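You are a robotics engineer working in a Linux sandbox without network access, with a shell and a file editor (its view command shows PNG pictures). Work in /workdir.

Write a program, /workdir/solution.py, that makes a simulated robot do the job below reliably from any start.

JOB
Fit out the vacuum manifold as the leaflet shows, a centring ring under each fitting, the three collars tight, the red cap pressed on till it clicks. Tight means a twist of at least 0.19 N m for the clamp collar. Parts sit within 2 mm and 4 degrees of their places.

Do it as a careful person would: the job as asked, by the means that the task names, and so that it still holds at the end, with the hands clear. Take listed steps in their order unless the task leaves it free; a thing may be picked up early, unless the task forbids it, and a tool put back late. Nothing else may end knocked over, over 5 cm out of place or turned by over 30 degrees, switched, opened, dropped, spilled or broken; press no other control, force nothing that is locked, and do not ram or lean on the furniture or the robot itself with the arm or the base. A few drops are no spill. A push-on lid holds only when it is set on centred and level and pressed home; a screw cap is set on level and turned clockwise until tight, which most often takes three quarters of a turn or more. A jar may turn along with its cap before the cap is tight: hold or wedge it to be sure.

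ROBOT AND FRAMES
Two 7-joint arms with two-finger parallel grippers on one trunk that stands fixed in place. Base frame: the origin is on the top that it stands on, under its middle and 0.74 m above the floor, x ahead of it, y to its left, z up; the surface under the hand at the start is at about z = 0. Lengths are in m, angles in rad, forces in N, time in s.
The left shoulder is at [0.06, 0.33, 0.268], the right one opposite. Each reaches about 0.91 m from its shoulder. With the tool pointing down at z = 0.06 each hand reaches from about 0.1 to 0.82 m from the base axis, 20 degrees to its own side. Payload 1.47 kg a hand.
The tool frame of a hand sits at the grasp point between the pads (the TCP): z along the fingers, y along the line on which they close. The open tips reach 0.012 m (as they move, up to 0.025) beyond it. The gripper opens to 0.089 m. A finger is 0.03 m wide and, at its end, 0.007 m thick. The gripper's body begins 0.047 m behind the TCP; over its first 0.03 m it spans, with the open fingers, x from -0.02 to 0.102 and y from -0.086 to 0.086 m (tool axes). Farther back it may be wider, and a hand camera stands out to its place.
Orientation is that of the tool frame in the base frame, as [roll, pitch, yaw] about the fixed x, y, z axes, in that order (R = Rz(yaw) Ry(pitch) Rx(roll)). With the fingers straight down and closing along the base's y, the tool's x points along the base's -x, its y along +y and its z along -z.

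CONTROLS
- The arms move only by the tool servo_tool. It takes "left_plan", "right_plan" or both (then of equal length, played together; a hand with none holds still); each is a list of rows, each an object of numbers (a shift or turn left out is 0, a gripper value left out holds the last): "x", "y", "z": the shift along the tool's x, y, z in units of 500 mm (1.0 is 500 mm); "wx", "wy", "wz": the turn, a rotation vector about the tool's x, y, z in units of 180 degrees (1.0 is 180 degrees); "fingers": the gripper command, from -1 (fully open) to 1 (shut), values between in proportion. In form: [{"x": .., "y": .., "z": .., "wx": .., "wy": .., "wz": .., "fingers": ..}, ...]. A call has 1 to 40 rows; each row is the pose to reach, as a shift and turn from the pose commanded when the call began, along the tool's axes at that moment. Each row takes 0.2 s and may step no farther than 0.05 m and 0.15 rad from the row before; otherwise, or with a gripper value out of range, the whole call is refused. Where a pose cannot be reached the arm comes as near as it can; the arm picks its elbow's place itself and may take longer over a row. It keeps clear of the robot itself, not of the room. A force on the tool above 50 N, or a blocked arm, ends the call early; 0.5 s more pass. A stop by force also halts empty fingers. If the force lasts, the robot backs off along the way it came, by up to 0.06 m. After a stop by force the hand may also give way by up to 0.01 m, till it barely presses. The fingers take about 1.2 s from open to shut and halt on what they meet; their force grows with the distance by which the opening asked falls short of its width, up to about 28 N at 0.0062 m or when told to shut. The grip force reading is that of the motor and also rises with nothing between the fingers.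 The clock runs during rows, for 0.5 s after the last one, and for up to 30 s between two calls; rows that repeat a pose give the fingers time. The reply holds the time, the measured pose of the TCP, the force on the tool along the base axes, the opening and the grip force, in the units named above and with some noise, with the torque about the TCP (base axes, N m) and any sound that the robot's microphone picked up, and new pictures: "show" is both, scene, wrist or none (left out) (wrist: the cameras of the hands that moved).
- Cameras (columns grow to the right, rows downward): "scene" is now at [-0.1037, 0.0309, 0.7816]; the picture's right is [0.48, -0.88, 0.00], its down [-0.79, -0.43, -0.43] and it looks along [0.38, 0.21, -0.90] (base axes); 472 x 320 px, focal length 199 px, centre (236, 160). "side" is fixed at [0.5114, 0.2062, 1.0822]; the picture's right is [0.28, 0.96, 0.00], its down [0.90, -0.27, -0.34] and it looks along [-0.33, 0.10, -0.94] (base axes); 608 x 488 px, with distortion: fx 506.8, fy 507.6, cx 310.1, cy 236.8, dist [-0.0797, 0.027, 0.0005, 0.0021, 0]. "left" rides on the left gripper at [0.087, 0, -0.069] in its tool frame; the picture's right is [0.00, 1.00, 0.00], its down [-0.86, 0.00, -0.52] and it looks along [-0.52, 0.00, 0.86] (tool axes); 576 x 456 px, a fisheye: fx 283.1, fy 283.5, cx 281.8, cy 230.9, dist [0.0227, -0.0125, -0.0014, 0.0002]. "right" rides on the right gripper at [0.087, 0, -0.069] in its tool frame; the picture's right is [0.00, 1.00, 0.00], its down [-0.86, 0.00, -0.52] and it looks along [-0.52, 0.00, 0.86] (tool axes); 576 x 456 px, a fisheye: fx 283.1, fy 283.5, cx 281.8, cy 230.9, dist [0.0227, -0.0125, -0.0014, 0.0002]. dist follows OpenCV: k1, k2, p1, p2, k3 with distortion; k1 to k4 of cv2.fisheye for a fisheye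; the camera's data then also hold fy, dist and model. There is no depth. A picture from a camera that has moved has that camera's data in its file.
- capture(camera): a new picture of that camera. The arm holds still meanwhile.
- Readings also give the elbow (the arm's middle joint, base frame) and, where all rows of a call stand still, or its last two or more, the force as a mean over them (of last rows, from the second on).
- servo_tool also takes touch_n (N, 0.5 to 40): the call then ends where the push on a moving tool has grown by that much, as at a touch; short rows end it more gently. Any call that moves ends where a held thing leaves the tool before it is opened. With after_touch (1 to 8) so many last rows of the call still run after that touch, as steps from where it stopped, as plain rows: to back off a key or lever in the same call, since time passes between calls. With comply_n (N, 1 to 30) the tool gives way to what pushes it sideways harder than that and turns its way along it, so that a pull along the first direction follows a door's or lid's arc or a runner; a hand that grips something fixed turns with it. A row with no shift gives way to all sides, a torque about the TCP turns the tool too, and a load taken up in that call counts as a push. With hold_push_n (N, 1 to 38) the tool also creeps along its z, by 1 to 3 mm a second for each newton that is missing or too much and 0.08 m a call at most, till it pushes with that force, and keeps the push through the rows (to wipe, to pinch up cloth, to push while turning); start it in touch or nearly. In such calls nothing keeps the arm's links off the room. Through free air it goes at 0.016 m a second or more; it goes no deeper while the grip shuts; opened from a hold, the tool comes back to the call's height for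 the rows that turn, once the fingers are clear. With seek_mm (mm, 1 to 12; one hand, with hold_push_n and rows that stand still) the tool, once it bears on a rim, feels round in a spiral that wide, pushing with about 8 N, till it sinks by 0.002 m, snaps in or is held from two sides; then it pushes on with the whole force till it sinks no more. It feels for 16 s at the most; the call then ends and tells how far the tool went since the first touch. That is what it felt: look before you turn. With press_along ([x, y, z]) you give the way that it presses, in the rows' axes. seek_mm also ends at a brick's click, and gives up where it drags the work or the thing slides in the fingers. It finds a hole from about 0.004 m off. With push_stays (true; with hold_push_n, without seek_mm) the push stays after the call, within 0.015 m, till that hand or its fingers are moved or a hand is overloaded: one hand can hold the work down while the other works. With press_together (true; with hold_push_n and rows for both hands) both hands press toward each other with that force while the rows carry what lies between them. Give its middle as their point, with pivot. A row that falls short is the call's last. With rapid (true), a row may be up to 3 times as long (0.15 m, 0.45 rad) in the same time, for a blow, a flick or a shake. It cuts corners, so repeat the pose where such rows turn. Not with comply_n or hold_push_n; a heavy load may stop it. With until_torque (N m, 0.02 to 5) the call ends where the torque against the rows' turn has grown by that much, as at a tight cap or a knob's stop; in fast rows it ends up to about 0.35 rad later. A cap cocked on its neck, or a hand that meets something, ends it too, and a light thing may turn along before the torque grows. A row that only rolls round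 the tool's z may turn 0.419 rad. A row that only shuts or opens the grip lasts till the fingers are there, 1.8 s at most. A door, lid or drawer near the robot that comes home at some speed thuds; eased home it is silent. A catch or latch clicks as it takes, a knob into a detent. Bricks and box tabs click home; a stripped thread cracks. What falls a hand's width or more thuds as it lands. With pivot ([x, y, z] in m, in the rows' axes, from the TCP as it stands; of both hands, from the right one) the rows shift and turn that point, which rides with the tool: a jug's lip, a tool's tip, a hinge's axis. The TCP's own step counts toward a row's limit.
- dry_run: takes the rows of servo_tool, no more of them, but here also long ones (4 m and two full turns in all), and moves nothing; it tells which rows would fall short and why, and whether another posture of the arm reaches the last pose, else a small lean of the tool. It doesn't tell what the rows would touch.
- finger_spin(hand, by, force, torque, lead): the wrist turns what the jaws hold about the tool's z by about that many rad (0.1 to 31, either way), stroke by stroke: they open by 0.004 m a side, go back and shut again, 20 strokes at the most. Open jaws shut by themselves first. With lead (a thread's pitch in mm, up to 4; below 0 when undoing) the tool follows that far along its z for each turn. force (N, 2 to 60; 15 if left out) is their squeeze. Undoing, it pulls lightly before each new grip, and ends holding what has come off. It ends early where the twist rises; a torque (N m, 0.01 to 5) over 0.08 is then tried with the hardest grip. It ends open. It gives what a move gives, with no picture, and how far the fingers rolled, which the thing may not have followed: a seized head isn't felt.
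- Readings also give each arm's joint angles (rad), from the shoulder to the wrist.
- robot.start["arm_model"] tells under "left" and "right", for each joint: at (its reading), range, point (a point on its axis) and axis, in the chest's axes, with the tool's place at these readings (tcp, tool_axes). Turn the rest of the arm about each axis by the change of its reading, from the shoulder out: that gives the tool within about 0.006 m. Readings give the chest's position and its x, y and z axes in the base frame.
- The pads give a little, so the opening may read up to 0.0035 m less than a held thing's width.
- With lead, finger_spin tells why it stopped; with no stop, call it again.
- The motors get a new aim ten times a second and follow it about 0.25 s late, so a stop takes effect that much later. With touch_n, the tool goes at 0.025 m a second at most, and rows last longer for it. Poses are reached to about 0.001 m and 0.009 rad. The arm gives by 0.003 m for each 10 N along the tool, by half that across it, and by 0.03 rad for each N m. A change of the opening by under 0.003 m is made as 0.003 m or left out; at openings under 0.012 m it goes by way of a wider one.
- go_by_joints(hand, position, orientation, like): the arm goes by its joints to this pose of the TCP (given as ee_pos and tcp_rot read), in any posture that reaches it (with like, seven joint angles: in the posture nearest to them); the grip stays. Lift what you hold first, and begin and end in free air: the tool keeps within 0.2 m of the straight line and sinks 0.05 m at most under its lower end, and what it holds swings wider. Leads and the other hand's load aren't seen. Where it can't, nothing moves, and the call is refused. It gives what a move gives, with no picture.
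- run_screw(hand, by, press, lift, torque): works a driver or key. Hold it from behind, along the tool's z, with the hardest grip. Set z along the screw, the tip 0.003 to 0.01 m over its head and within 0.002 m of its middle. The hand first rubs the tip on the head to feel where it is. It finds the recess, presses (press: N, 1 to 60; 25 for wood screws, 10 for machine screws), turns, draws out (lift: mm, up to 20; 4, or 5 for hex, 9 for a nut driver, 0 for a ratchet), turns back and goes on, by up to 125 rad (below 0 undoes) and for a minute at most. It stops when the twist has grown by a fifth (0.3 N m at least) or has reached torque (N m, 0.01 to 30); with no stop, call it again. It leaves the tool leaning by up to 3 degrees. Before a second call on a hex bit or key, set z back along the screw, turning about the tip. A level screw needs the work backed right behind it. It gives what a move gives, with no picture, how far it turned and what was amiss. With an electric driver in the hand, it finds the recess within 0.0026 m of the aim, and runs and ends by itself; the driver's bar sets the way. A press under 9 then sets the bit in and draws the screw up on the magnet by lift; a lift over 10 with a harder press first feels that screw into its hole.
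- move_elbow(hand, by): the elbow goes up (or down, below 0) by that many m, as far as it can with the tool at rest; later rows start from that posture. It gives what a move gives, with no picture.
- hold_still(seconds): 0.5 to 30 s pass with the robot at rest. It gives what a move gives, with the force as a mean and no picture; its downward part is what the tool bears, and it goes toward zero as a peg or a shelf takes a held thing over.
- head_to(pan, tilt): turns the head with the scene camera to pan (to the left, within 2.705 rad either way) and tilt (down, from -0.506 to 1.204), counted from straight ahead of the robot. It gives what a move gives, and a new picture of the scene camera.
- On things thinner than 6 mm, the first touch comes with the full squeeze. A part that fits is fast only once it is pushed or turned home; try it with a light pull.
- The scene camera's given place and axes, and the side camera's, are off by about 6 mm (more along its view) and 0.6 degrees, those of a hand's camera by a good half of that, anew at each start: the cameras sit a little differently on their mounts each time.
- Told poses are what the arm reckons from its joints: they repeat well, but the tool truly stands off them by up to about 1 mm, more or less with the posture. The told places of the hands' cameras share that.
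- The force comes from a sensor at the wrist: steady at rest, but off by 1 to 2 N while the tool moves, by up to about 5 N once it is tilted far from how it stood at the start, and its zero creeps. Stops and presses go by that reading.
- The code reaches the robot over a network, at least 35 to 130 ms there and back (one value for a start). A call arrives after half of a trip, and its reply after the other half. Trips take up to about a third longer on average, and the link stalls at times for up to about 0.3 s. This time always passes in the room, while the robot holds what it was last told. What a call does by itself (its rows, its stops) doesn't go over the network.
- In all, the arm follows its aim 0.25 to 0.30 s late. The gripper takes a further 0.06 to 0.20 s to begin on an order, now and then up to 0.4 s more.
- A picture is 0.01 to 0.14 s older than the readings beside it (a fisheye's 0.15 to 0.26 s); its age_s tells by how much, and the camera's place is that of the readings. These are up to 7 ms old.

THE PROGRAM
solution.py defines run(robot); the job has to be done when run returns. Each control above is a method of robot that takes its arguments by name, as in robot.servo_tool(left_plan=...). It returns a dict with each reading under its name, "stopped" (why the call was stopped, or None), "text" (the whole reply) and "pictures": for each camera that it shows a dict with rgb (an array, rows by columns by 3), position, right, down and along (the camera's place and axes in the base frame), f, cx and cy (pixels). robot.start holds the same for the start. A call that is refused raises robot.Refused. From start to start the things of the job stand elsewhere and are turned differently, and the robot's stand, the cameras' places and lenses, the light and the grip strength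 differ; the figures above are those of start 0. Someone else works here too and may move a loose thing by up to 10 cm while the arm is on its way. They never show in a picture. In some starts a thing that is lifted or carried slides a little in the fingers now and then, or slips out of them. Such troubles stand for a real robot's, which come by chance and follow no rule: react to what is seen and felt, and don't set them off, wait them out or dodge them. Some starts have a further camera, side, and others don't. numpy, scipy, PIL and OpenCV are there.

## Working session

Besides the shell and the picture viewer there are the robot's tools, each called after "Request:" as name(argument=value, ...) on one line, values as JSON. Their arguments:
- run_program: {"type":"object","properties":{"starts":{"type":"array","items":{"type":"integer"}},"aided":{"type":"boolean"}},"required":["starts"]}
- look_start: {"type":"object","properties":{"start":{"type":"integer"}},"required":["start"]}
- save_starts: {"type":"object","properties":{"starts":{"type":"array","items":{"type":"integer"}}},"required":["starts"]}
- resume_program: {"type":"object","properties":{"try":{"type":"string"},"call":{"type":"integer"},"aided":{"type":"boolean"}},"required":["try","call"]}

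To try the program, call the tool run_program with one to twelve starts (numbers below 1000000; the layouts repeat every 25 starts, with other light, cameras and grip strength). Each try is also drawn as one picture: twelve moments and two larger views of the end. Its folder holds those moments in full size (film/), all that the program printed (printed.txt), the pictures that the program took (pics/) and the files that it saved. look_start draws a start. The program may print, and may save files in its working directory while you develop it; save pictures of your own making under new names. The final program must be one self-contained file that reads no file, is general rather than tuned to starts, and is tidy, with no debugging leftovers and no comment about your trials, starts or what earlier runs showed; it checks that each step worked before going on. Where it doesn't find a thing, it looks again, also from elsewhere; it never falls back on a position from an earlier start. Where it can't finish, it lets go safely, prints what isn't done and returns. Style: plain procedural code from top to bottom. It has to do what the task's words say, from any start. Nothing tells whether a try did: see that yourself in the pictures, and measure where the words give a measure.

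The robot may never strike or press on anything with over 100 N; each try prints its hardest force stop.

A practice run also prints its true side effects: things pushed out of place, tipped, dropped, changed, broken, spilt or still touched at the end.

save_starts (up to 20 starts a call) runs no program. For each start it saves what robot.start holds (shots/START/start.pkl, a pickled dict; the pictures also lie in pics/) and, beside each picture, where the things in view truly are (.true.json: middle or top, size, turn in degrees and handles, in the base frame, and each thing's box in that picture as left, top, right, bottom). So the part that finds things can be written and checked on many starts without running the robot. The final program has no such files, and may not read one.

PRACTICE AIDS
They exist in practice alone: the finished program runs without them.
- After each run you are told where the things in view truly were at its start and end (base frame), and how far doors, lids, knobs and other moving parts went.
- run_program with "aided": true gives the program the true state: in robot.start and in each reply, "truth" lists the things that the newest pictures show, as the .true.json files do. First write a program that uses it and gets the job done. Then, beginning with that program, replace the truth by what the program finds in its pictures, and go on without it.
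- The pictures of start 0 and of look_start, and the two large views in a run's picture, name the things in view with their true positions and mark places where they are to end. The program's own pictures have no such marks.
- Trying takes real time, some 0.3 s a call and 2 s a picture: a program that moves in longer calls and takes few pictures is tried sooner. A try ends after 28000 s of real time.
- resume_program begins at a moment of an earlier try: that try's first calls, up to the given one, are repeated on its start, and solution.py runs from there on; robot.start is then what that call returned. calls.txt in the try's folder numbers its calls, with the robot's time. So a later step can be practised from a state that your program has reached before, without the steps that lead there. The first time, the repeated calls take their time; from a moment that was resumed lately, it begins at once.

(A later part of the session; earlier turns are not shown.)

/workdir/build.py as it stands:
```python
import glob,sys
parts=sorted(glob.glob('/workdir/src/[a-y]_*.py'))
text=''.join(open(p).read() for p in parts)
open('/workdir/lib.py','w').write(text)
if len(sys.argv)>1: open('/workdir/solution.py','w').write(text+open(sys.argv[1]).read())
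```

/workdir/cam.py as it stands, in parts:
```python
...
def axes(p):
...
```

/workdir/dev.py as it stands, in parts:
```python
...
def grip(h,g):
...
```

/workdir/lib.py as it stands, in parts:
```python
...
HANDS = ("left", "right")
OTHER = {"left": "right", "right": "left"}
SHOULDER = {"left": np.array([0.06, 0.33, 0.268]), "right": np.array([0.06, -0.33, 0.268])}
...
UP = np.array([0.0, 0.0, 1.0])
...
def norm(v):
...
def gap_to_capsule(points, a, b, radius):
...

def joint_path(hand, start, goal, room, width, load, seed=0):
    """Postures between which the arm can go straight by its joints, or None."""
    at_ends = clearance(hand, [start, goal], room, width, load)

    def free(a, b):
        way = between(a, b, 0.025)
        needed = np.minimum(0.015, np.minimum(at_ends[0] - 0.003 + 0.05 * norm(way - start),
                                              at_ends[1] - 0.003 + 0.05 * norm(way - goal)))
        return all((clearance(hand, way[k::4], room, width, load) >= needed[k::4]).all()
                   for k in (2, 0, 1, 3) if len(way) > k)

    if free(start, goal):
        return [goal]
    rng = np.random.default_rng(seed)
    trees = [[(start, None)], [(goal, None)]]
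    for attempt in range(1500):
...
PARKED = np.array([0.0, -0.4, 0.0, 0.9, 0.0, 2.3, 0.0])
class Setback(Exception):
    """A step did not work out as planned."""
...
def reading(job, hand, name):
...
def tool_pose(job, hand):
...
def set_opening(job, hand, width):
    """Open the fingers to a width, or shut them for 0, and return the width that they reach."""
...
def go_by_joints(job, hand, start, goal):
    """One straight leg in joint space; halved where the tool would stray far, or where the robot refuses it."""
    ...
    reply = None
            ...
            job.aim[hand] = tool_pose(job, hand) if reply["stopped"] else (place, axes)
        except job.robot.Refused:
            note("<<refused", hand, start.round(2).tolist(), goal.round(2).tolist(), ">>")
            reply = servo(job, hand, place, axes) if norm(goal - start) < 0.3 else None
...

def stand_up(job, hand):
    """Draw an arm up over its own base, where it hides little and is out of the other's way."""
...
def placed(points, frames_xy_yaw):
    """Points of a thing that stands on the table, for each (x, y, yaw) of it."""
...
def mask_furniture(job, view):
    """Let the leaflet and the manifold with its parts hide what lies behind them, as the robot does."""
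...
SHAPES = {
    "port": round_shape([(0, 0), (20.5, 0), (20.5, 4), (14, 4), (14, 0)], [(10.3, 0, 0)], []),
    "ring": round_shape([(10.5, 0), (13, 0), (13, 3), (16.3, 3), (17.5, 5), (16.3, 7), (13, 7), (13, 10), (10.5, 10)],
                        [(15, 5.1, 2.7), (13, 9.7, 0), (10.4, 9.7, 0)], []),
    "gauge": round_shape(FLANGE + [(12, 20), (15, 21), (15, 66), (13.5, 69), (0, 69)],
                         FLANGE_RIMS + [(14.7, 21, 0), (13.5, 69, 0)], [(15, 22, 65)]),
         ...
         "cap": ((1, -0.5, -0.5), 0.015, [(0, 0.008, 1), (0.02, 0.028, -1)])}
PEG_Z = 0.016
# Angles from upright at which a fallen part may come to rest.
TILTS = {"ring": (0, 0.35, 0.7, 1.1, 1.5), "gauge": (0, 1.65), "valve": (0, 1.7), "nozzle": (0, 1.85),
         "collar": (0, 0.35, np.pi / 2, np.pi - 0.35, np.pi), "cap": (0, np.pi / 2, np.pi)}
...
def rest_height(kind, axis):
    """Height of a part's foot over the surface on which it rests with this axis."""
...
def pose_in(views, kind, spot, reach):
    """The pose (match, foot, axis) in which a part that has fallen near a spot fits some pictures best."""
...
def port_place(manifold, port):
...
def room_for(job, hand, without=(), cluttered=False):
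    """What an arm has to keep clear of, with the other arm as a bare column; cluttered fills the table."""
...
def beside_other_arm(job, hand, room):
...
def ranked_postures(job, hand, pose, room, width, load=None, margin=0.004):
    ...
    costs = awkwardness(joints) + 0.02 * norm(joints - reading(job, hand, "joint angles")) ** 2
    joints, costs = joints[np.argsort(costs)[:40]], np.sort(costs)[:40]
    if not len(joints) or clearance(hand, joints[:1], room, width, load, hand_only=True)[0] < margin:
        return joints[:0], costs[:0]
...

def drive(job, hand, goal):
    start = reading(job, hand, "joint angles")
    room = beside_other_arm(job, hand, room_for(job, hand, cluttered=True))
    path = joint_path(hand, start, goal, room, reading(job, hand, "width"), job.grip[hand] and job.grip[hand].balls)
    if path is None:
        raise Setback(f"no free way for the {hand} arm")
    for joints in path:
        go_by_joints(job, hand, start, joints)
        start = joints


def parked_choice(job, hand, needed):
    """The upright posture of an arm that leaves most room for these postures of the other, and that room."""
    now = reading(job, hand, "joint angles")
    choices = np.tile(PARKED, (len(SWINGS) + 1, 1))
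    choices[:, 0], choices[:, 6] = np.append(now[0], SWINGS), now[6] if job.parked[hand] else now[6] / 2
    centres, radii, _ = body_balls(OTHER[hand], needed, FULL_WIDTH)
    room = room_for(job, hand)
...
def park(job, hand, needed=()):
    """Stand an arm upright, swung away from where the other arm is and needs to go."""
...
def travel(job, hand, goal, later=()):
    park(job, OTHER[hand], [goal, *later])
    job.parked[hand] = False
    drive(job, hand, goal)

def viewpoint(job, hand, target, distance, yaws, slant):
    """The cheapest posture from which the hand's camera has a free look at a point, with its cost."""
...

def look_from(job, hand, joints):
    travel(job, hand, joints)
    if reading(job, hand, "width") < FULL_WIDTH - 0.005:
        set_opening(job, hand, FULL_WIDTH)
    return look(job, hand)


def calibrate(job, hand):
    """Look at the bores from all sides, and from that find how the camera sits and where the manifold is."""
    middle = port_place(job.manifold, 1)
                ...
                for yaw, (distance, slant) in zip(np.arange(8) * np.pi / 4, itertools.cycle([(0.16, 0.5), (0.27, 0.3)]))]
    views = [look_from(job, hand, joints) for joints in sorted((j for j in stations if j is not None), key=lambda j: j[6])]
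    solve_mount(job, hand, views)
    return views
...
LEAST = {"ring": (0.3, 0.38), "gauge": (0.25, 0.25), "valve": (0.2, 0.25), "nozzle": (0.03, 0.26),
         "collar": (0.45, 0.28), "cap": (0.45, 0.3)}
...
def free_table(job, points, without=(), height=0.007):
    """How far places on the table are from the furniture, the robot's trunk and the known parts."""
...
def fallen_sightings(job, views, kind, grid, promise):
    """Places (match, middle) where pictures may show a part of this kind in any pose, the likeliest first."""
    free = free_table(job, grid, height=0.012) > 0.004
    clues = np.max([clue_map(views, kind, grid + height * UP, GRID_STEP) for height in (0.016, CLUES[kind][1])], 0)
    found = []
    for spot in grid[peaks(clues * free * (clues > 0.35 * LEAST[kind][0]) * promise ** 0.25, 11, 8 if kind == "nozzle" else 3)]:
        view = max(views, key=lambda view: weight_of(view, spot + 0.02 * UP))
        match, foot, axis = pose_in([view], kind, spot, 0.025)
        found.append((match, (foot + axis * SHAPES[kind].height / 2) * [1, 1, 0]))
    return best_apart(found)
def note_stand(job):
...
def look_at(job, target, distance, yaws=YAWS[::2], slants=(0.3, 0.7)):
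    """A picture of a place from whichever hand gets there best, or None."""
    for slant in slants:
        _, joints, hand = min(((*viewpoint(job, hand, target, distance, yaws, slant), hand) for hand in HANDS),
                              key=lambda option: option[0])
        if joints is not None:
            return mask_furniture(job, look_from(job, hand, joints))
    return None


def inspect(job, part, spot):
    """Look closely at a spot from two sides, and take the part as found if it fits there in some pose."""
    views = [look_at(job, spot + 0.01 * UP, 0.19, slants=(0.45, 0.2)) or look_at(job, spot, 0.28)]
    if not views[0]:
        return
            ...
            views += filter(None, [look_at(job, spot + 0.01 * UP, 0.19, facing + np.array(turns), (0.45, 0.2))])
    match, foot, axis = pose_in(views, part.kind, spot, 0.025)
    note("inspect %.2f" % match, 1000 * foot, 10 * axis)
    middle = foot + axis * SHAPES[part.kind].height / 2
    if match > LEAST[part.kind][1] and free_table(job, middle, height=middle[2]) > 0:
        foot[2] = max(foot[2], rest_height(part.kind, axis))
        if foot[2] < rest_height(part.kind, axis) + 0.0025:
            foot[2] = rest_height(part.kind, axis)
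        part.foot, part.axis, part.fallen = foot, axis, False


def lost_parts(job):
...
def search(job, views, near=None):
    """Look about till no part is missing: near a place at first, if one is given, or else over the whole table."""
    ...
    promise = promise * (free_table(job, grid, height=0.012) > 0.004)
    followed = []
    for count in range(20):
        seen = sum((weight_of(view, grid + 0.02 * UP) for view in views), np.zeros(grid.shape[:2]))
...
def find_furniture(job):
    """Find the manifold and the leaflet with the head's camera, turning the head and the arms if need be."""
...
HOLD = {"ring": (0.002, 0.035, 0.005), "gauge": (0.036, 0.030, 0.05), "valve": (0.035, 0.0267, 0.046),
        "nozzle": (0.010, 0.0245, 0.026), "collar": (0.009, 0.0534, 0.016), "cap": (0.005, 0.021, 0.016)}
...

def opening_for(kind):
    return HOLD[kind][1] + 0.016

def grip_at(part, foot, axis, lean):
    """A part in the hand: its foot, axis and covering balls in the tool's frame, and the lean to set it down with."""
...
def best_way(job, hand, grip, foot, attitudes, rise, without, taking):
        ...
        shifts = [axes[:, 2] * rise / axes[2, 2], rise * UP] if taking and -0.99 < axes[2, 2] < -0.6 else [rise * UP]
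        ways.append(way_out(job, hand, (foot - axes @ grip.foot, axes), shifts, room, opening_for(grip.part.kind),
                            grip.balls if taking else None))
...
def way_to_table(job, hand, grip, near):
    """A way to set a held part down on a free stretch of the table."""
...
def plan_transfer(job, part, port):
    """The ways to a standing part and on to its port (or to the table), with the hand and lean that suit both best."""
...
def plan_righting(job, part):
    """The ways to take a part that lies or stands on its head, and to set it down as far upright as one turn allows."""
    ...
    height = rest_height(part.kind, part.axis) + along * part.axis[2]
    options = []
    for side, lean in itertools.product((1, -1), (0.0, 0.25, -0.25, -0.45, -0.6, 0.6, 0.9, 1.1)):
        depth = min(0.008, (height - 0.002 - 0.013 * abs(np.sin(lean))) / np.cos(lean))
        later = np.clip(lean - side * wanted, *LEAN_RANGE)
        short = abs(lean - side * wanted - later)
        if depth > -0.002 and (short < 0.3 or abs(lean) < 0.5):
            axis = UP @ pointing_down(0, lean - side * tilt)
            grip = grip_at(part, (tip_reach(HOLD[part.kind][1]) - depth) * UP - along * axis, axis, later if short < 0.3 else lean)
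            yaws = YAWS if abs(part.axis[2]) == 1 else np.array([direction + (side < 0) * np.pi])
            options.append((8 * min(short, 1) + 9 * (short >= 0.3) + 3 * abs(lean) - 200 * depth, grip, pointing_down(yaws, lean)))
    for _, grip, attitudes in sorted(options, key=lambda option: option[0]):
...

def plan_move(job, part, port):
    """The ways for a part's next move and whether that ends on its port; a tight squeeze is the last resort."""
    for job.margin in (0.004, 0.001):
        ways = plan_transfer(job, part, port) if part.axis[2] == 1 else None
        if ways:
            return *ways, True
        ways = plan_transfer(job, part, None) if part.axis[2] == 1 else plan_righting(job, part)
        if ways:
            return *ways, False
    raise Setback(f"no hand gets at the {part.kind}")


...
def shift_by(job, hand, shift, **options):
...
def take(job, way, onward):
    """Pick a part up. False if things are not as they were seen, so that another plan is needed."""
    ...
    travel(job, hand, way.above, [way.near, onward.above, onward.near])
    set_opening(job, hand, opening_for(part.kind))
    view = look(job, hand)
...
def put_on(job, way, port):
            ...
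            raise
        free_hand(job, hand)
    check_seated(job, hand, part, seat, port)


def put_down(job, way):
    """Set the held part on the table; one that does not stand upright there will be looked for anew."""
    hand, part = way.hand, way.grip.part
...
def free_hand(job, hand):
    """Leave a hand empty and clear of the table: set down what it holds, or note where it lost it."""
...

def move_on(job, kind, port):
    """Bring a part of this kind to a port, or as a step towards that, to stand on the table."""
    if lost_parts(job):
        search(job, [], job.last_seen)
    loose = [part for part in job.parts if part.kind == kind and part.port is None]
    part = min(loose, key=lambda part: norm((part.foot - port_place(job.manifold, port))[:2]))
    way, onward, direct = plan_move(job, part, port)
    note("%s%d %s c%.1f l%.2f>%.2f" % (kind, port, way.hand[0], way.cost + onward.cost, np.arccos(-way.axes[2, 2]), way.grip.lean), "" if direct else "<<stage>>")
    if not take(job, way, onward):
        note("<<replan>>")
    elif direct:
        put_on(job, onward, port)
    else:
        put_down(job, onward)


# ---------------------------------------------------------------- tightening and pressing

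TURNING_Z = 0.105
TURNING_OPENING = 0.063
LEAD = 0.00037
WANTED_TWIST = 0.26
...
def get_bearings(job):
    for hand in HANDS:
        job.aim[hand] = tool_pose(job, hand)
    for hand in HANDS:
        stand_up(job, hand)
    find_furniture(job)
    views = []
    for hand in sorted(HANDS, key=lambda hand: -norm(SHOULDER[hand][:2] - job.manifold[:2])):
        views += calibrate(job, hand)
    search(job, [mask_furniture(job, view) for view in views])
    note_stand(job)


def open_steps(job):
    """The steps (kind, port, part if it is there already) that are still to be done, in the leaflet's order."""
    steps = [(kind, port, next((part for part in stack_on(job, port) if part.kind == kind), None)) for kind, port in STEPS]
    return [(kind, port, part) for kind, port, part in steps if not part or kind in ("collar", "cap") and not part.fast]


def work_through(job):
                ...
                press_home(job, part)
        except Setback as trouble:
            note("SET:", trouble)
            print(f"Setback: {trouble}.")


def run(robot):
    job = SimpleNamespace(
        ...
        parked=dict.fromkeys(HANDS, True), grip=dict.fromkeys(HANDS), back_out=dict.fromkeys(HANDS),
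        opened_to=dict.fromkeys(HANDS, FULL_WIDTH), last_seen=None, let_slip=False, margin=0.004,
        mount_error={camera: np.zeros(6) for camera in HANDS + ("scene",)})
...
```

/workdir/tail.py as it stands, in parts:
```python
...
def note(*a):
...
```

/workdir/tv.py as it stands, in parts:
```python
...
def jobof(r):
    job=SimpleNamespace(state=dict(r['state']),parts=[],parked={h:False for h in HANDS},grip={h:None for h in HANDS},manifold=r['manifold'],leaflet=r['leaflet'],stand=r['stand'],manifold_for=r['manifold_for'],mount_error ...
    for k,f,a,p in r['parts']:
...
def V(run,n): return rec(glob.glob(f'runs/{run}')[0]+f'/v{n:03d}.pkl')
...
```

```bash
cd /workdir && python3 - <<'E'
import re
def sub(f,a,b,n=1):
    s=open('src/'+f).read(); assert s.count(a)>=1,(f,a); assert n==0 or s.count(a)==n,(f,a,s.count(a)); open('src/'+f,'w').write(s.replace(a,b))
# --- getting about
sub('b_move.py','''        except job.robot.Refused:
            note("<<refused", hand, start.round(2).tolist(), goal.round(2).tolist(), ">>")''','''        except job.robot.Refused as why:
            note("<<refused", hand, goal.round(1).tolist(), place.round(2).tolist(), str(why)[:150], ">>")''')
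sub('e_room.py','''    joints, costs = joints[np.argsort(costs)[:40]], np.sort(costs)[:40]
''','''    costs = costs + sum(2 * np.exp(-(norm(joints - failed) / 0.6) ** 2) for failed in job.shunned)
    joints, costs = joints[np.argsort(costs)[:40]], np.sort(costs)[:40]
''')
sub('e_room.py','''def drive(job, hand, goal):
    start = reading(job, hand, "joint angles")
    room = beside_other_arm(job, hand, room_for(job, hand, cluttered=True))
    path = joint_path(hand, start, goal, room, reading(job, hand, "width"), job.grip[hand] and job.grip[hand].balls)
    if path is None:
        raise Setback(f"no free way for the {hand} arm")
    for joints in path:
        go_by_joints(job, hand, start, joints)
        start = joints
''','''def drive(job, hand, goal):
    """Take an arm to a posture on a free way; where none is found, it first goes back the way it came."""
    room = beside_other_arm(job, hand, room_for(job, hand, cluttered=True))
    body = (room, reading(job, hand, "width"), job.grip[hand] and job.grip[hand].balls, job.rng)
    way = [reading(job, hand, "joint angles")]
    path = joint_path(hand, way[0], goal, *body)
    if path is None and job.trail[hand]:
        for earlier in job.trail[hand][-2::-1]:
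            way += joint_path(hand, way[-1], earlier, *body) or []
        path = joint_path(hand, way[-1], goal, *body)
        note("<<retrace", path is not None, ">>")
    if path is None:
        raise Setback(f"no free way for the {hand} arm")
    job.trail[hand] = way + path
    for start, end in zip(way + path, (way + path)[1:]):
        go_by_joints(job, hand, start, end)
''')
sub('a_kin.py','def joint_path(hand, start, goal, room, width, load, seed=0):','def joint_path(hand, start, goal, room, width, load, rng):')
sub('a_kin.py','''    rng = np.random.default_rng(seed)
''','')
sub('e_room.py','''    park(job, OTHER[hand], [goal, *later])
    job.parked[hand] = False
''','''    job.last_goal = goal
    park(job, OTHER[hand], [goal, *later])
    job.parked[hand] = False
''')
sub('e_room.py','''def look_from(job, hand, joints):
    travel(job, hand, joints)
''','''def look_from(job, hand, joints):
    """The hand's picture from a posture, or None if the arm does not get there."""
    try:
        travel(job, hand, joints)
    except Setback:
        note("<<no view>>")
        job.shunned.append(joints)
        return None
''')
sub('e_room.py','''    views = [look_from(job, hand, joints) for joints in sorted((j for j in stations if j is not None), key=lambda j: j[6])]
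''','''    stations = sorted((joints for joints in stations if joints is not None), key=lambda joints: joints[6])
    views = list(filter(None, (look_from(job, hand, joints) for joints in stations)))
''')
sub('f_find.py','''    for slant in slants:
        _, joints, hand = min(((*viewpoint(job, hand, target, distance, yaws, slant), hand) for hand in HANDS),
                              key=lambda option: option[0])
        if joints is not None:
            return mask_furniture(job, look_from(job, hand, joints))
    return None
''','''    options = []
    for rank, (stretch, slant) in enumerate(itertools.product((1.0, 1.35), slants)):
        if min([np.inf] + [option[0] for option in options]) > 3 + rank:
            for hand in HANDS:
                cost, joints = viewpoint(job, hand, target, stretch * distance, yaws, slant)
                options.append((cost + rank, hand, joints))
    _, hand, joints = min(options, key=lambda option: option[0])
    view = None if joints is None else look_from(job, hand, joints)
    return view and mask_furniture(job, view)
''')
# --- fallen parts
sub('f_find.py','''    views = [look_at(job, spot + 0.01 * UP, 0.19, slants=(0.45, 0.2)) or look_at(job, spot, 0.28)]
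''','''    views = [look_at(job, spot + 0.01 * UP, 0.19, slants=(0.45, 0.2))]
''')
sub('f_find.py','''    match, foot, axis = pose_in(views, part.kind, spot, 0.025)
    note("inspect %.2f" % match, 1000 * foot, 10 * axis)
    middle = foot + axis * SHAPES[part.kind].height / 2
    if match > LEAST[part.kind][1] and free_table(job, middle, height=middle[2]) > 0:
        foot[2] = max(foot[2], rest_height(part.kind, axis))
        if foot[2] < rest_height(part.kind, axis) + 0.0025:
            foot[2] = rest_height(part.kind, axis)
        part.foot, part.axis, part.fallen = foot, axis, False
''','''    match, foot, axis = pose_in(views, part.kind, spot, 0.04)
    note("inspect %.2f/%d" % (match, len(views)), 1000 * foot, 10 * axis)
    middle, raised = foot + axis * SHAPES[part.kind].height / 2, foot[2] - rest_height(part.kind, axis)
    needed = LEAST[part.kind][1] + 0.05 * (raised > 0.004) + 0.03 * (len(views) == 1)
    if match > needed and raised > -0.005 and free_table(job, middle, height=middle[2]) > 0:
        part.foot, part.axis, part.fallen = foot - raised * (raised < 0.0025) * UP, axis, False
''')
sub('f_find.py','''        match, foot, axis = pose_in([view], kind, spot, 0.025)
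''','''        match, foot, axis = pose_in([view], kind, spot, 0.04)
''')
sub('f_find.py','''    free = free_table(job, grid, height=0.012) > 0.004
    clues = np.max(''','''    free = free_table(job, grid, height=0.012) > 0.004
    if job.stand is not None and kind == "nozzle":
        free = free * np.where(gap_to_capsule(grid, *placed(PEGS, job.stand), 0.025) < 0, 0.4, 1)
    clues = np.max(''')
sub('d_parts.py','PEG_Z = 0.016\n','PEG_Z = 0.016\nPEGS = np.array([[-0.07, 0, 0], [0.07, 0, 0]])\n')
sub('f_find.py','''    followed = []
    for count''','''    followed, job.dead_ends = job.dead_ends, []
    for count''')
# --- planning
s=open('src/g_plan.py').read()
s=s.replace('''def opening_for(kind):
    return HOLD[kind][1] + 0.016''','''def opening_for(job, kind):
    return HOLD[kind][1] + job.slack''').replace('opening_for(grip.part.kind)','opening_for(job, grip.part.kind)')
s=s[:s.index('def plan_move')]+'''def plan_move(job, part, port):
    """The ways for a part's next move and whether that ends on its port; a tight squeeze is the last resort."""
    for job.margin, job.slack in ((0.004, 0.016), (0.001, 0.009)):
        ways = plan_transfer(job, part, port) if part.axis[2] == 1 and port is not None else None
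        if ways:
            return *ways, True
        ways = plan_transfer(job, part, None) if part.axis[2] == 1 else plan_righting(job, part)
        if ways:
            return *ways, False
    return None
'''
open('src/g_plan.py','w').write(s)
sub('h_hand.py','opening_for(part.kind)','opening_for(job, part.kind)',2)
s=open('src/h_hand.py').read()
s=s[:s.index('def move_on')]+'''def move_on(job, kind, port):
    """Bring a part of this kind to a port, or work towards that: stand it up, or clear away what hems it in."""
    if lost_parts(job):
        search(job, [], job.last_seen)
    loose = [part for part in job.parts if part.port is None]
    wanted = sorted((part for part in loose if part.kind == kind), key=lambda part: norm((part.foot - port_place(job.manifold, port))[:2]))
    neighbours = sorted((part for part in loose if part.kind != kind and norm(part.foot - wanted[0].foot) < 0.11),
                        key=lambda part: norm(part.foot - wanted[0].foot))
    plan = next(filter(None, (plan_move(job, part, port if part.kind == kind else None) for part in wanted + neighbours)), None)
    if not plan:
        job.last_seen, job.dead_ends = wanted[0].foot, [wanted[0].foot * [1, 1, 0]]
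        wanted[0].foot, wanted[0].fallen = None, True
        raise Setback(f"no hand gets at the {kind}")
    way, onward, direct = plan
    note("%s%d %s c%.1f l%.2f>%.2f" % (way.grip.part.kind, port, way.hand[0], way.cost + onward.cost, np.arccos(-way.axes[2, 2]), way.grip.lean), "" if direct else "<<stage>>")
    if take(job, way, onward):
        if direct:
            put_on(job, onward, port)
        else:
            put_down(job, onward)
'''
open('src/h_hand.py','w').write(s)
s=open('src/j_run.py').read()
s=s.replace('''    for hand in HANDS:
        job.aim[hand] = tool_pose(job, hand)
    for hand in HANDS:
        stand_up(job, hand)
    find_furniture(job)
    views = []
    for hand in sorted(HANDS, key=lambda hand: -norm(SHOULDER[hand][:2] - job.manifold[:2])):
        views += calibrate(job, hand)
    search(job, [mask_furniture(job, view) for view in views])
    note_stand(job)
''','''    for hand in HANDS:
        job.aim[hand] = tool_pose(job, hand)
        stand_up(job, hand)
    for last_try in (False, False, True):
        try:
            if not job.manifold_for:
                find_furniture(job)
            views = []
            for hand in sorted(HANDS, key=lambda hand: -norm(SHOULDER[hand][:2] - job.manifold[:2])):
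                views += calibrate(job, hand)
            search(job, [mask_furniture(job, view) for view in views])
            return note_stand(job)
        except Setback as trouble:
            if last_try:
                raise
            note("SET:", trouble)
            print(f"Setback: {trouble}.")
''')
s=s.replace('''        except Setback as trouble:
            note("SET:", trouble)
            print(f"Setback: {trouble}.")


def run''','''        except (Setback, job.robot.Refused) as trouble:
            note("SET:", trouble)
            print(f"Setback: {trouble}.")
            job.shunned.append(job.last_goal)


def run''')
s=s.replace('''last_seen=None, let_slip=False, margin=0.004,''','''last_seen=None, let_slip=False, margin=0.004, slack=0.016,
        trail=dict.fromkeys(HANDS), last_goal=PARKED, shunned=[], dead_ends=[], rng=np.random.default_rng(0),''')
s=s.replace('''    except Setback as trouble:
        print(f"Giving up''','''    except (Setback, robot.Refused) as trouble:
        print(f"Giving up''')
s=s.replace('''            free_hand(job, hand)
        except Setback as trouble:
            print(f"Setback: {trouble}.")
    left''','''            free_hand(job, hand)
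            if not job.parked[hand]:
                park(job, hand)
        except (Setback, robot.Refused) as trouble:
            print(f"Setback: {trouble}.")
    left''')
open('src/j_run.py','w').write(s)
s=open('tv.py').read()
s=s.replace("mount_error=r['mounts'])","mount_error=r['mounts'],shunned=[],dead_ends=[],margin=0.004,slack=0.016,rng=np.random.default_rng(0),trail={h:None for h in HANDS})")
open('tv.py','w').write(s)
E
sed -i 's/opening_for(part.kind)/opening_for(job, part.kind)/' x4.py
python3 build.py; python3 -m pyflakes lib.py 2>/dev/null | grep -v note | head; cat > t26.py <<'E'
from tv import *
r=V('020_start14',26);job=jobof(r)
q=reading(job,'right','joint angles')
room=beside_other_arm(job,'right',room_for(job,'right',cluttered=True))
for k in range(3):
    t=time.time();p=joint_path('right',q,PARKED+[0.85,0,0,0,0,0,0],room,0.088,None,job.rng);print(p and len(p),time.time()-t)
E
python3 t26.py
```

```text
1 0.02391505241394043
1 0.02187037467956543
1 0.026096582412719727
```

```bash
cd /workdir && cat > x4.py <<'E'


# dev only: tip parts over on purpose to exercise the recovery
_put_on = put_on
_spoilt = set()
def put_on(job, way, port):
    part = way.grip.part; hand = way.hand
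    if part.kind in _spoilt:
        return _put_on(job, way, port)
    _spoilt.add(part.kind)
    g = job.grip[hand]
    high = int(job.manifold[0] * 1e6 + len(_spoilt)) % 2
    for lean in ((1.1, 0.9) if part.kind != "ring" and not high else (0.5, 0.3)):
        g2 = grip_at(part, g.foot, g.axis, lean)
        w = way_to_table(job, hand, g2, tool_pose(job, hand)[0])
        if w: break
    if not w: return _put_on(job, way, port)
    travel(job, hand, w.above, [w.near])
    down = 0.02 if high else 0.06
    shift_by(job, hand, -down * UP, touch_n=5)
    set_opening(job, hand, opening_for(job, part.kind)); shift_by(job, hand, down * UP); job.let_slip = True
    raise Setback("dropped on purpose")
E
cat hook.py x4.py > tail.py; python3 build.py tail.py && python3 -c "import solution" && rm -f log.txt
```

```text
(no output)
```

Request:
run_program(starts=[14,15,18,19,20,21], aided=true)

```text
start 14: the program ran to its end; ended at 1722 s after 984 calls; force stops 0; side effects: none; picture: runs/021_start14/film.png
truly, at the start (base frame, m): centring ring middle [0.463, 0.43, 0.021], turned -134.0 degrees; gauge head middle [0.443, 0.116, 0.035], turned -101.0 degrees; centring ring middle [0.414, 0.379, 0.021], turned -134.0 degrees; vent valve middle [0.266, 0.381, 0.028], turned 128.0 degrees; centring ring middle [0.366, 0.329, 0.021], turned -134.0 degrees; hose nozzle middle [0.389, 0.199, 0.027], turned -71.0 degrees; clamp collar middle [0.068, -0.189, 0.011], turned 105.0 degrees; clamp collar middle [0.161, 0.263, 0.011], turned 116.0 degrees; clamp collar middle [0.303, -0.019, 0.011], turned -75.0 degrees; dust cap middle [0.259, 0.109, 0.012], turned -52.0 degrees; leaflet middle [0.517, -0.092, 0.133], turned -140.0 degrees;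 ring stand middle [0.414, 0.379, 0.011], turned -134.0 degrees
truly, at the end (base frame, m): centring ring middle [0.186, 0.111, 0.076], turned -164.0 degrees; gauge head middle [0.313, 0.238, 0.113], turned -85.0 degrees; centring ring middle [0.313, 0.238, 0.076], turned 175.0 degrees; vent valve middle [0.249, 0.175, 0.106], turned 57.0 degrees; centring ring middle [0.249, 0.174, 0.076], turned -64.0 degrees; hose nozzle middle [0.186, 0.111, 0.105], turned -61.0 degrees; clamp collar middle [0.186, 0.111, 0.078], turned 36.0 degrees; clamp collar middle [0.313, 0.238, 0.078], turned 145.0 degrees; clamp collar middle [0.25, 0.175, 0.078], turned -32.0 degrees; dust cap middle [0.186, 0.111, 0.126], turned -156.0 degrees
Setback: dropped on purpose.
Setback: dropped on purpose.
Setback: dropped on purpose.
Setback: dropped on purpose.
Setback: the nozzle is not between the fingers.
Setback: the nozzle is not between the fingers.
Setback: the nozzle is not between the fingers.
Setback: the nozzle is not between the fingers.
Setback: the nozzle is not between the fingers.
Setback: the nozzle is not between the fingers.
Setback: the nozzle is not between the fingers.
Setback: the nozzle is not between the fingers.
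Setback: dropped on purpose.
Setback: dropped on purpose.
The manifold is fitted out.

start 15: the program ran to its end; ended at 3388 s after 1686 calls; force stops 0; side effects: none; picture: runs/021_start15/film.png
truly, at the start (base frame, m): centring ring middle [0.453, 0.492, 0.021], turned -122.0 degrees; gauge head middle [0.255, 0.073, 0.035], turned 90.0 degrees; centring ring middle [0.417, 0.432, 0.021], turned -122.0 degrees; vent valve middle [0.174, 0.281, 0.028], turned 160.0 degrees; centring ring middle [0.38, 0.373, 0.021], turned -122.0 degrees; hose nozzle middle [0.278, 0.347, 0.027], turned -10.0 degrees; clamp collar middle [0.141, 0.202, 0.011], turned 43.0 degrees; clamp collar middle [-0.118, -0.048, 0.011], turned 67.0 degrees; clamp collar middle [0.271, -0.106, 0.011], turned -23.0 degrees; dust cap middle [0.079, 0.013, 0.012], turned 157.0 degrees; leaflet middle [0.546, 0.07, 0.133], turned -138.0 degrees; ring stand middle [0.417, 0.432, 0.011], turned -122.0 degrees
truly, at the end (base frame, m): centring ring middle [0.25, 0.174, 0.076], turned 178.0 degrees; gauge head middle [0.313, 0.238, 0.113], turned -93.0 degrees; centring ring middle [0.313, 0.238, 0.076], turned -159.0 degrees; vent valve middle [0.25, 0.174, 0.106], turned -161.0 degrees; centring ring middle [0.186, 0.111, 0.076], turned -128.0 degrees; hose nozzle middle [0.267, 0.292, 0.013], turned -45.0 degrees; clamp collar middle [0.141, 0.202, 0.011], turned 43.0 degrees; clamp collar middle [-0.118, -0.048, 0.011], turned 67.0 degrees; clamp collar middle [0.271, -0.106, 0.011], turned -23.0 degrees; dust cap middle [0.079, 0.013, 0.012], turned 157.0 degrees
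Setback: dropped on purpose.
Setback: not found: ring.
Setback: not found: ring.
Setback: the left arm stopped (left hand): the held thing left the tool; the commanded pose is now the measured one.
Setback: not found: ring.
Setback: no hand gets at the ring.
Setback: the ring slipped out of the fingers.
Setback: dropped on purpose.
Setback: the left arm stopped (left hand): the held thing left the tool; the commanded pose is now the measured one.
Setback: the gauge slipped out of the fingers.
Setback: dropped on purpose.
Setback: dropped on purpose.
Setback: the left arm stopped (left hand): the held thing left the tool; the commanded pose is now the measured one.
Setback: no hand gets at the nozzle.
Setback: not found: nozzle.
Setback: no hand gets at the nozzle.
Setback: no hand gets at the nozzle.
Setback: no hand gets at the nozzle.
Setback: no hand gets at the nozzle.
Setback: the fingers met something on their way to the collar.
Setback: the fingers met something on their way to the collar.
Setback: the fingers met something on their way to the collar.
Setback: the fingers met something on their way to the collar.
Setback: the fingers met something on their way to the collar.
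Setback: the fingers met something on their way to the collar.
Giving up: too many tries with the nozzle.
Not done: nozzle on PUMP, collar on GAUGE, collar on VENT, collar on PUMP, cap on PUMP.

start 18: the program ran to its end; ended at 2320 s after 1110 calls; force stops 0; side effects: none; picture: runs/021_start18/film.png
truly, at the start (base frame, m): centring ring middle [0.225, 0.45, 0.021], turned -97.0 degrees; gauge head middle [0.085, 0.0, 0.035], turned 170.0 degrees; centring ring middle [0.216, 0.381, 0.021], turned -97.0 degrees; vent valve middle [0.302, 0.185, 0.028], turned 16.0 degrees; centring ring middle [0.208, 0.311, 0.021], turned -97.0 degrees; hose nozzle middle [0.111, 0.181, 0.027], turned 162.0 degrees; clamp collar middle [0.298, -0.264, 0.011], turned -38.0 degrees; clamp collar middle [0.223, -0.138, 0.011], turned -178.0 degrees; clamp collar middle [0.205, -0.223, 0.011], turned -94.0 degrees; dust cap middle [0.278, 0.041, 0.012], turned -81.0 degrees; leaflet middle [0.496, 0.183, 0.133], turned -87.0 degrees; ring stand middle [0.216, 0.381, 0.011], turned -97.0 degrees
truly, at the end (base frame, m): centring ring middle [0.203, 0.05, 0.076], turned -177.0 degrees; gauge head middle [0.085, 0.0, 0.035], turned 170.0 degrees; centring ring middle [0.203, 0.14, 0.076], turned -11.0 degrees; vent valve middle [0.302, 0.185, 0.028], turned 16.0 degrees; centring ring middle [0.237, 0.329, 0.01], turned 90.0 degrees; hose nozzle middle [0.111, 0.181, 0.027], turned 162.0 degrees; clamp collar middle [0.298, -0.264, 0.011], turned -38.0 degrees; clamp collar middle [0.223, -0.138, 0.011], turned -178.0 degrees; clamp collar middle [0.205, -0.223, 0.011], turned -94.0 degrees; dust cap middle [0.278, 0.041, 0.012], turned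 -81.0 degrees
Setback: dropped on purpose.
Setback: the fingers did not get the ring.
Setback: no hand gets at the ring.
Setback: not found: ring.
Setback: no hand gets at the ring.
Setback: not found: ring.
Setback: no hand gets at the ring.
Setback: not found: ring.
Setback: no hand gets at the ring.
Setback: not found: ring.
Setback: no hand gets at the ring.
Setback: not found: ring.
Setback: no hand gets at the ring.
Setback: not found: ring.
Setback: no hand gets at the ring.
Setback: not found: ring.
Giving up: too many tries with the ring.
Not done: ring on PUMP, gauge on GAUGE, valve on VENT, nozzle on PUMP, collar on GAUGE, collar on VENT, collar on PUMP, cap on PUMP.

start 19: the program ran to its end; ended at 1497 s after 868 calls; force stops 0; side effects: none; picture: runs/021_start19/film.png
truly, at the start (base frame, m): centring ring middle [0.483, 0.395, 0.021], turned -100.0 degrees; gauge head middle [0.341, 0.181, 0.035], turned 27.0 degrees; centring ring middle [0.471, 0.326, 0.021], turned -100.0 degrees; vent valve middle [0.601, 0.466, 0.028], turned -79.0 degrees; centring ring middle [0.459, 0.257, 0.021], turned -100.0 degrees; hose nozzle middle [0.34, 0.51, 0.027], turned -61.0 degrees; clamp collar middle [0.094, -0.024, 0.011], turned -131.0 degrees; clamp collar middle [0.038, 0.206, 0.011], turned 133.0 degrees; clamp collar middle [0.393, 0.115, 0.011], turned -75.0 degrees; dust cap middle [0.029, 0.077, 0.012], turned 66.0 degrees; leaflet middle [0.509, -0.139, 0.133], turned -139.0 degrees; ring stand middle [0.471, 0.326, 0.011], turned -100.0 degrees
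truly, at the end (base frame, m): centring ring middle [0.186, 0.111, 0.076], turned -173.0 degrees; gauge head middle [0.314, 0.239, 0.113], turned -64.0 degrees; centring ring middle [0.314, 0.238, 0.076], turned -126.0 degrees; vent valve middle [0.249, 0.175, 0.106], turned 110.0 degrees; centring ring middle [0.249, 0.175, 0.076], turned 152.0 degrees; hose nozzle middle [0.186, 0.112, 0.105], turned -88.0 degrees; clamp collar middle [0.186, 0.111, 0.078], turned -161.0 degrees; clamp collar middle [0.25, 0.175, 0.078], turned 4.0 degrees; clamp collar middle [0.313, 0.238, 0.078], turned -80.0 degrees; dust cap middle [0.186, 0.112, 0.126], turned 88.0 degrees
Setback: dropped on purpose.
Setback: dropped on purpose.
Setback: dropped on purpose.
Setback: dropped on purpose.
Setback: dropped on purpose.
Setback: dropped on purpose.
The manifold is fitted out.

start 20: the program ran to its end; ended at 1682 s after 975 calls; force stops 0; side effects: none; picture: runs/021_start20/film.png
truly, at the start (base frame, m): centring ring middle [0.549, 0.378, 0.021], turned -130.0 degrees; gauge head middle [0.195, 0.294, 0.035], turned 76.0 degrees; centring ring middle [0.504, 0.325, 0.021], turned -130.0 degrees; vent valve middle [0.291, 0.415, 0.028], turned 89.0 degrees; centring ring middle [0.46, 0.271, 0.021], turned -130.0 degrees; hose nozzle middle [0.509, 0.571, 0.027], turned 118.0 degrees; clamp collar middle [0.2, -0.08, 0.011], turned -115.0 degrees; clamp collar middle [0.133, 0.187, 0.011], turned 61.0 degrees; clamp collar middle [0.385, 0.199, 0.011], turned 112.0 degrees; dust cap middle [0.141, -0.118, 0.012], turned 43.0 degrees; leaflet middle [0.513, -0.038, 0.133], turned -146.0 degrees; ring stand middle [0.504, 0.325, 0.011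], turned -130.0 degrees
truly, at the end (base frame, m): centring ring middle [0.186, 0.112, 0.076], turned -144.0 degrees; gauge head middle [0.314, 0.239, 0.113], turned 80.0 degrees; centring ring middle [0.25, 0.174, 0.076], turned -161.0 degrees; vent valve middle [0.251, 0.174, 0.106], turned -46.0 degrees; centring ring middle [0.314, 0.239, 0.076], turned -171.0 degrees; hose nozzle middle [0.186, 0.112, 0.105], turned -10.0 degrees; clamp collar middle [0.186, 0.111, 0.078], turned -68.0 degrees; clamp collar middle [0.25, 0.175, 0.078], turned 100.0 degrees; clamp collar middle [0.313, 0.238, 0.078], turned 19.0 degrees; dust cap middle [0.186, 0.112, 0.126], turned 27.0 degrees
Setback: dropped on purpose.
Setback: dropped on purpose.
Setback: dropped on purpose.
Setback: dropped on purpose.
Setback: dropped on purpose.
Setback: the left arm stopped (left hand): the held thing left the tool; the commanded pose is now the measured one.
Setback: the right arm stopped (right hand): the held thing left the tool; the commanded pose is now the measured one.
The manifold is fitted out.

start 21: the program ran to its end; ended at 2618 s after 1375 calls; force stops 0; side effects: none; picture: runs/021_start21/film.png
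truly, at the start (base frame, m): centring ring middle [0.256, 0.554, 0.021], turned -93.0 degrees; gauge head middle [0.118, 0.441, 0.035], turned -29.0 degrees; centring ring middle [0.252, 0.484, 0.021], turned -93.0 degrees; vent valve middle [0.011, 0.442, 0.028], turned -5.0 degrees; centring ring middle [0.248, 0.414, 0.021], turned -93.0 degrees; hose nozzle middle [0.455, 0.486, 0.027], turned -138.0 degrees; clamp collar middle [0.364, 0.062, 0.011], turned -35.0 degrees; clamp collar middle [0.417, -0.126, 0.011], turned -13.0 degrees; clamp collar middle [0.14, -0.092, 0.011], turned -133.0 degrees; dust cap middle [0.301, 0.136, 0.012], turned -112.0 degrees; leaflet middle [0.614, 0.197, 0.133], turned -104.0 degrees
truly, at the end (base frame, m): centring ring middle [0.253, 0.11, 0.076], turned 144.0 degrees; gauge head middle [0.253, 0.29, 0.113], turned 168.0 degrees; centring ring middle [0.253, 0.29, 0.076], turned -110.0 degrees; vent valve middle [0.253, 0.2, 0.106], turned 118.0 degrees; centring ring middle [0.253, 0.2, 0.076], turned 82.0 degrees; hose nozzle middle [0.252, 0.11, 0.105], turned 55.0 degrees; clamp collar middle [0.465, -0.028, 0.027], turned -152.0 degrees; clamp collar middle [0.253, 0.2, 0.078], turned 13.0 degrees; clamp collar middle [0.253, 0.29, 0.078], turned -108.0 degrees; dust cap middle [0.394, 0.14, 0.012], turned -97.0 degrees
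Setback: dropped on purpose.
Setback: dropped on purpose.
Setback: dropped on purpose.
Setback: dropped on purpose.
Setback: not found: nozzle.
Setback: dropped on purpose.
Setback: no hand gets at the collar.
Setback: no hand gets at the collar.
Setback: no hand gets at the collar.
Setback: not found: collar.
Setback: no hand gets at the collar.
Setback: no hand gets at the collar.
Setback: no hand gets at the collar.
Setback: no hand gets at the collar.
Setback: no hand gets at the collar.
Setback: not found: collar.
Setback: no hand gets at the collar.
Setback: no hand gets at the collar.
Giving up: too many tries with the collar.
Not done: collar on PUMP, cap on PUMP.
```

```bash
cd /workdir; cat > lg.py <<'E'
import sys,re,glob
W=int(sys.argv[1]) if sys.argv[1].isdigit() else 300
for d in sys.argv[1+sys.argv[1].isdigit():]:
  for dd in sorted(glob.glob(f'runs/{d}')):
    print('==',dd)
    for l in open(dd+'/log.txt').read().splitlines():
        odd='<<' in l or 'SET' in l or l.count('touch')>2
        if 'snap' in l: continue
        l=re.sub(r' +',' ',l); l=re.sub(r'(v\d+ )(?:v\d+ )+(v\d+ )',r'\1.. \2',l); l=re.sub(r"<<call \d+ \w+ \[[^>]*left the tool[^>]*>>","<<slip>>",l)
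        l=re.sub(r'(\d{2,})\.\d?(?=[ \]])',r'\1',l)
        if odd: print(l[:W])
E
python3 lg.py 330 021_start14 021_start15 | head -60
```

```text
== runs/021_start14
SET: dropped on purpose; v30 .. v32 inspect 0.76/2 [496 331 0. ] [ 0. 0. 10]; 
ring0 l c1.3 l0.00>0.00 ; v33 hover 0.72 [-0.9 1. 0. ]; v34 near 0.60 [ 0. -0.8]; v35 grip 0.55 [1.9]; seat 0.78/1.0 [-0.7 -0.4]; touch [ 0.5 -0.3 2.7]; v36 grip 0.65 [-1.]; touch [ 1.7 -0.1 2. ]; touch [1.5 0.9 1.2]; v37 set 0.77 [0.5 1.3]; 
gauge0 l c0.2 l0.00>0.00 ; v46 hover 0.52 [-1.3 0. 0. ]; v47 near 0.56 [ 0.8 -0.5]; <<call 228 servo_tool ['heard: thud']>> 
SET: dropped on purpose; v48 .. v50 inspect 0.43/2 [516 252 18] [-7.8 -6.2 -0.4]; 
gauge0 r c1.6 l0.45>1.15 <<stage>>; v51 hover 0.50 [-1. -1. 0.]; v52 near 0.49 [0.4 0.8]; 
valve1 l c1.5 l0.00>0.00 ; v57 hover 0.54 [-1.1 0.2 0. ]; v58 near 0.51 [ 0.4 -0.9]; <<refused left [1.3, 0.5, -1.2, 2.1, 0.1, 1.7, 2.8] [0.34, 0.31, 0.15] it found no way there; nothing moved >>; <<refused left [1.3, 0.5, -1.2, 2.1, 0.1, 1.7, 2.8] [0.34, 0.31, 0.15] it found no way there; nothing moved >>; 
SET: dropped on purpose; v59 .. v61 inspect 0.43/2 [212 436 20] [-7.8 6.1 -1.5]; 
valve1 l c1.7 l0.60>1.12 <<stage>>; v62 hover 0.53 [-1.6 -0.5 0. ]; v63 near 0.46 [ 1.1 -0.4]; <<refused left [-1.8, 0.4, 1.0, 2.2, 0.0, 1.8, -2.8] [0.23, 0.47, 0.17] it found no way there; nothing moved >>; 
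nozzle2 r c0.5 l0.00>0.00 ; v68 hover 0.36 [ 1.6 -0.2 0. ]; v69 near 0.44 [ 0.1 -0.2]; <<call 379 servo_tool ['heard: thud']>> 
SET: dropped on purpose; v70 .. v72 inspect 0.31/2 [398 193 21] [-2.9 9.2 -2.8]; 
nozzle2 r c1.1 l0.00>0.00 <<stage>>; v73 hover 0.29 [ 0.6 -0.2 0. ]; v74 near 0.33 [0.3 0.1]; v75 .. v77 inspect 0.33/2 [419 146 19] [ 4.9 8.4 -2.3]; 
nozzle2 l c0.9 l0.60>1.15 <<stage>>; v78 hover 0.29 [-0.3 2. 0. ]; v79 near 0.20 [-3.3 -6.8]; 
SET: the nozzle is not between the fingers; 
nozzle2 l c0.9 l0.60>1.15 <<stage>>; v80 hover 0.29 [ 0.1 -0.9 0. ]; v81 near 0.24 [-3.6 -6.8]; 
SET: the nozzle is not between the fingers; 
nozzle2 l c1.1 l0.60>1.15 <<stage>>; v82 hover 0.30 [0.1 1.7 0. ]; v83 near 0.20 [-3.3 -6.8]; 
SET: the nozzle is not between the fingers; 
nozzle2 l c1.4 l0.60>1.15 <<stage>>; v84 hover 0.33 [-0.1 -2.5 0. ]; v85 near 0.26 [-3.4 -6.8]; 
SET: the nozzle is not between the fingers; 
nozzle2 l c1.6 l0.60>1.15 <<stage>>; v86 hover 0.30 [-0.4 1. 0. ]; v87 near 0.22 [-2.7 -6.8]; 
SET: the nozzle is not between the fingers; 
nozzle2 l c1.7 l0.60>1.15 <<stage>>; v88 hover 0.31 [0.3 1.4 0. ]; v89 near 0.18 [-2.9 -6.8]; 
SET: the nozzle is not between the fingers; 
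nozzle2 l c1.6 l0.60>1.15 <<stage>>; v90 hover 0.32 [ 0.4 -1.3 0. ]; v91 near 0.26 [-1.7 -5. ]; 
SET: the nozzle is not between the fingers; 
nozzle2 l c1.8 l0.60>1.15 <<stage>>; v92 hover 0.32 [0.6 1.3 0. ]; v93 near 0.25 [-1.3 -5. ]; 
SET: the nozzle is not between the fingers; 
nozzle2 l c1.9 l0.60>1.15 <<stage>>; v94 hover 0.30 [-1. -1.7 0. ]; v95 near 0.26 [-1.1 -4.1]; 
SET: dropped on purpose; v102 .. v104 inspect 0.54/2 [303 -19 -0.4] [ 0. 0. 10]; v105 v106 inspect 0.47/2 [300 300 8.7] [ 0. 0. 10]; 
cap2 l c1.1 l0.50>-0.50 ; v122 hover 0.65 [-0.4 0. 0. ]; v123 near 0.54 [ 0.2 -0.4]; <<call 876 servo_tool ['heard: thud']>> 
SET: dropped on purpose; v124 .. v126 inspect 0.58/2 [381 45 10] [ 9.9 -1.5 0. ]; 
cap2 r c0.2 l0.00>0.00 <<stage>>; v127 hover 0.62 [1. 0.1 0. ]; v128 near 0.55 [ 0.4 -0.3]; v129 .. v131 inspect 0.59/2 [370 109 9.6] [-4.9 -8.7 0.3]; 
cap2 l c0.7 l0.45>1.09 <<stage>>; v132 hover 0.64 [-0.3 -0.9 0. ]; v133 near 0.64 [-1.1 -1.6]; 
== runs/021_start15
v1 .. v20 <<refused left [1.5, -0.9, 0.7, 0.9, 0.1, 1.5, -0.3] [-0.27, 0.4, 0.82] it found no way there; nothing moved >>; v21 .. v25 inspect 0.75/2 [453 492 15] [ 0. 0. 10]; 
SET: dropped on purpose; v28 .. v30 inspect 0.76/2 [416 432 15] [ 0. 0. 10]; v31 v32 inspect 0.54/2 [413 357 -3.7] [-8.3 5.5 0.7]; v33 .. v35 inspect 0.76/2 [453 492 15] [ 0. 0. 10]; v36 .. v51 inspect 0.38/2 [475 335 9.3] [8.8 4.5 1.5]; v52 .. v55 
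SET: not found: ring; v56 .. v58 inspect 0.78/2 [416 432 15] [ 0. 0. 10]; v59 v60 inspect 0.76/2 [453 492 15] [ 0. 0. 10]; v61 .. v64 inspect 0.39/2 [475 336 8.6] [8.9 4.3 1.6]; v65 .. v72 inspect 0.38/2 [ -88 -363 -16] [7.4 6.7 0.8]; v73 .. v79 <<refused right [-0.2, -0.9, -0.2, 0.8, -0.1, 2.1, -0.2] [-0.02, -0.43, 0.78] it fou
SET: not found: ring; v84 .. v86 inspect 0.75/2 [453 492 15] [ 0. 0. 10]; v87 v88 inspect 0.77/2 [416 432 15] [ 0. 0. 10]; v89 .. v94 <<refused left [0.9, -1.1, 0.6, 1.1, -0.1, 1.7, -0.5] [-0.19, 0.24, 0.77] it found no way there; nothing moved >>; <<refused left [0.9, -1.1, 0.6, 1.1, -0.1, 1.7, -0.5] [-0.19, 0.24, 0.77] it foun
ring0 l c0.7 l0.00>0.00 <<stage>>; v103 hover 0.42 [-0.9 -0.7 0. ]; v104 near 0.54 [0.3 0.1]; <<slip>> 
SET: the left arm stopped (left hand): the held thing left the tool; the commanded pose is now the measured one; v105 .. v107 inspect 0.76/2 [417 432 15] [ 0. 0. 10]; v108 v109 inspect 0.76/2 [453 492 15] [ 0. 0. 10]; v110 .. v128 
SET: not found: ring; v129 .. v131 inspect 0.47/2 [418 361 14] [-8.7 4.3 2.4]; 
SET: no hand gets at the ring; v140 .. v142 inspect 0.44/2 [497 337 12] [-0.1 10 0.1]; 
ring2 l c1.6 l0.90>-0.55 <<stage>>; v143 hover 0.43 [-1.2 -1.7 0. ]; v144 near 0.45 [0.3 0.3]; <<slip>> 
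SET: the ring slipped out of the fingers; v145 .. v147 inspect 0.76/2 [501 347 0.3] [ 0. 0. 10]; 
gauge0 r c0.5 l0.00>0.00 ; v152 hover 0.48 [0. 0.6 0. ]; v153 near 0.52 [-0.2 -0.3]; <<call 727 servo_tool ['heard: thud']>> 
SET: dropped on purpose; v154 .. v156 inspect 0.46/2 [502 331 -0.4] [ 0. 0. 10]; 
gauge0 l c0.3 l0.00>0.00 ; v157 hover 0.40 [ 0.1 -0.2 0. ]; v158 near 0.51 [ 0.2 -0.3]; <<slip>> 
SET: the left arm stopped (left hand): the held thing left the tool; the commanded pose is now the measured one; v159 .. v161 inspect 0.55/2 [475 301 20 ] [ 9.8 -1.5 -0.8]; 
gauge0 l c0.5 l0.00>0.00 <<stage>>; v162 hover 0.55 [ 0.1 -0. 0. ]; v163 near 0.50 [0.4 0.1]; <<slip>> 
SET: the gauge slipped out of the fingers; v164 .. v166 inspect 0.49/2 [464 270 20] [10 -0.2 -0.8]; 
gauge0 l c0.7 l0.00>0.00 <<stage>>; v167 hover 0.54 [ 0.3 -0.1 0. ]; v168 near 0.50 [-0.2 0.2]; v169 .. v171 inspect 0.46/2 [506 345 20] [-0. -9.9 -1.1]; 
gauge0 l c0.9 l0.25>1.15 <<stage>>; v172 hover 0.53 [-0. -0.7 0. ]; v173 near 0.46 [0.1 0.4]; 
SET: dropped on purpose; v180 .. v182 inspect 0.46/2 [337 483 20] [ 8.4 5.1 -1.6]; 
valve1 l c1.6 l0.60>1.13 <<stage>>; v183 hover 0.54 [0.9 0.3 0. ]; v184 near 0.36 [-0. 0.3]; 
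nozzle2 r c0.6 l0.00>0.00 ; v189 hover 0.46 [-0.1 0.8 0. ]; v190 near 0.41 [ 0.2 -0.3]; <<refused right [1.1, 1.3, 0.6, 0.4, -0.1, 1.4, -1.4] [0.24, 0.39, 0.15] it found no way there; nothing moved >>; 
SET: dropped on purpose; v191 .. v193 inspect 0.36/2 [178 436 19] [-7.3 6.3 -2.6]; 
nozzle2 l c1.6 l0.60>1.15 <<stage>>; v194 hover 0.41 [-0.4 0.1 0. ]; v195 near 0.36 [0.2 0.4]; <<slip>> 
SET: the left arm stopped (left hand): the held thing left the tool; the commanded pose is now the measured one; v196 .. v198 inspect 0.33/2 [244 278 19] [ 8.4 4.8 -2.6]; 
SET: no hand gets at the nozzle; v199 <<retrace False >>; <<no view>>; v200 v201 inspect 0.22/2 [-117 -54 -10] [ 0. 0. 10]; v202 .. v204 inspect 0.23/2 [436 399 -18] [-8.5 5.2 -0.6]; v205 v206 inspect 0.30/2 [354 233 37] [-6.6 7.1 -2.5]; v207 .. v209 inspect 0.25/2 [393 343 0.2] [-8.6 5. 0.5]; v210 .. v212 inspect 0.19/2 [ 282 -Exception ignored on flushing sys.stdout:
BrokenPipeError: [Errno 32] Broken pipe
```

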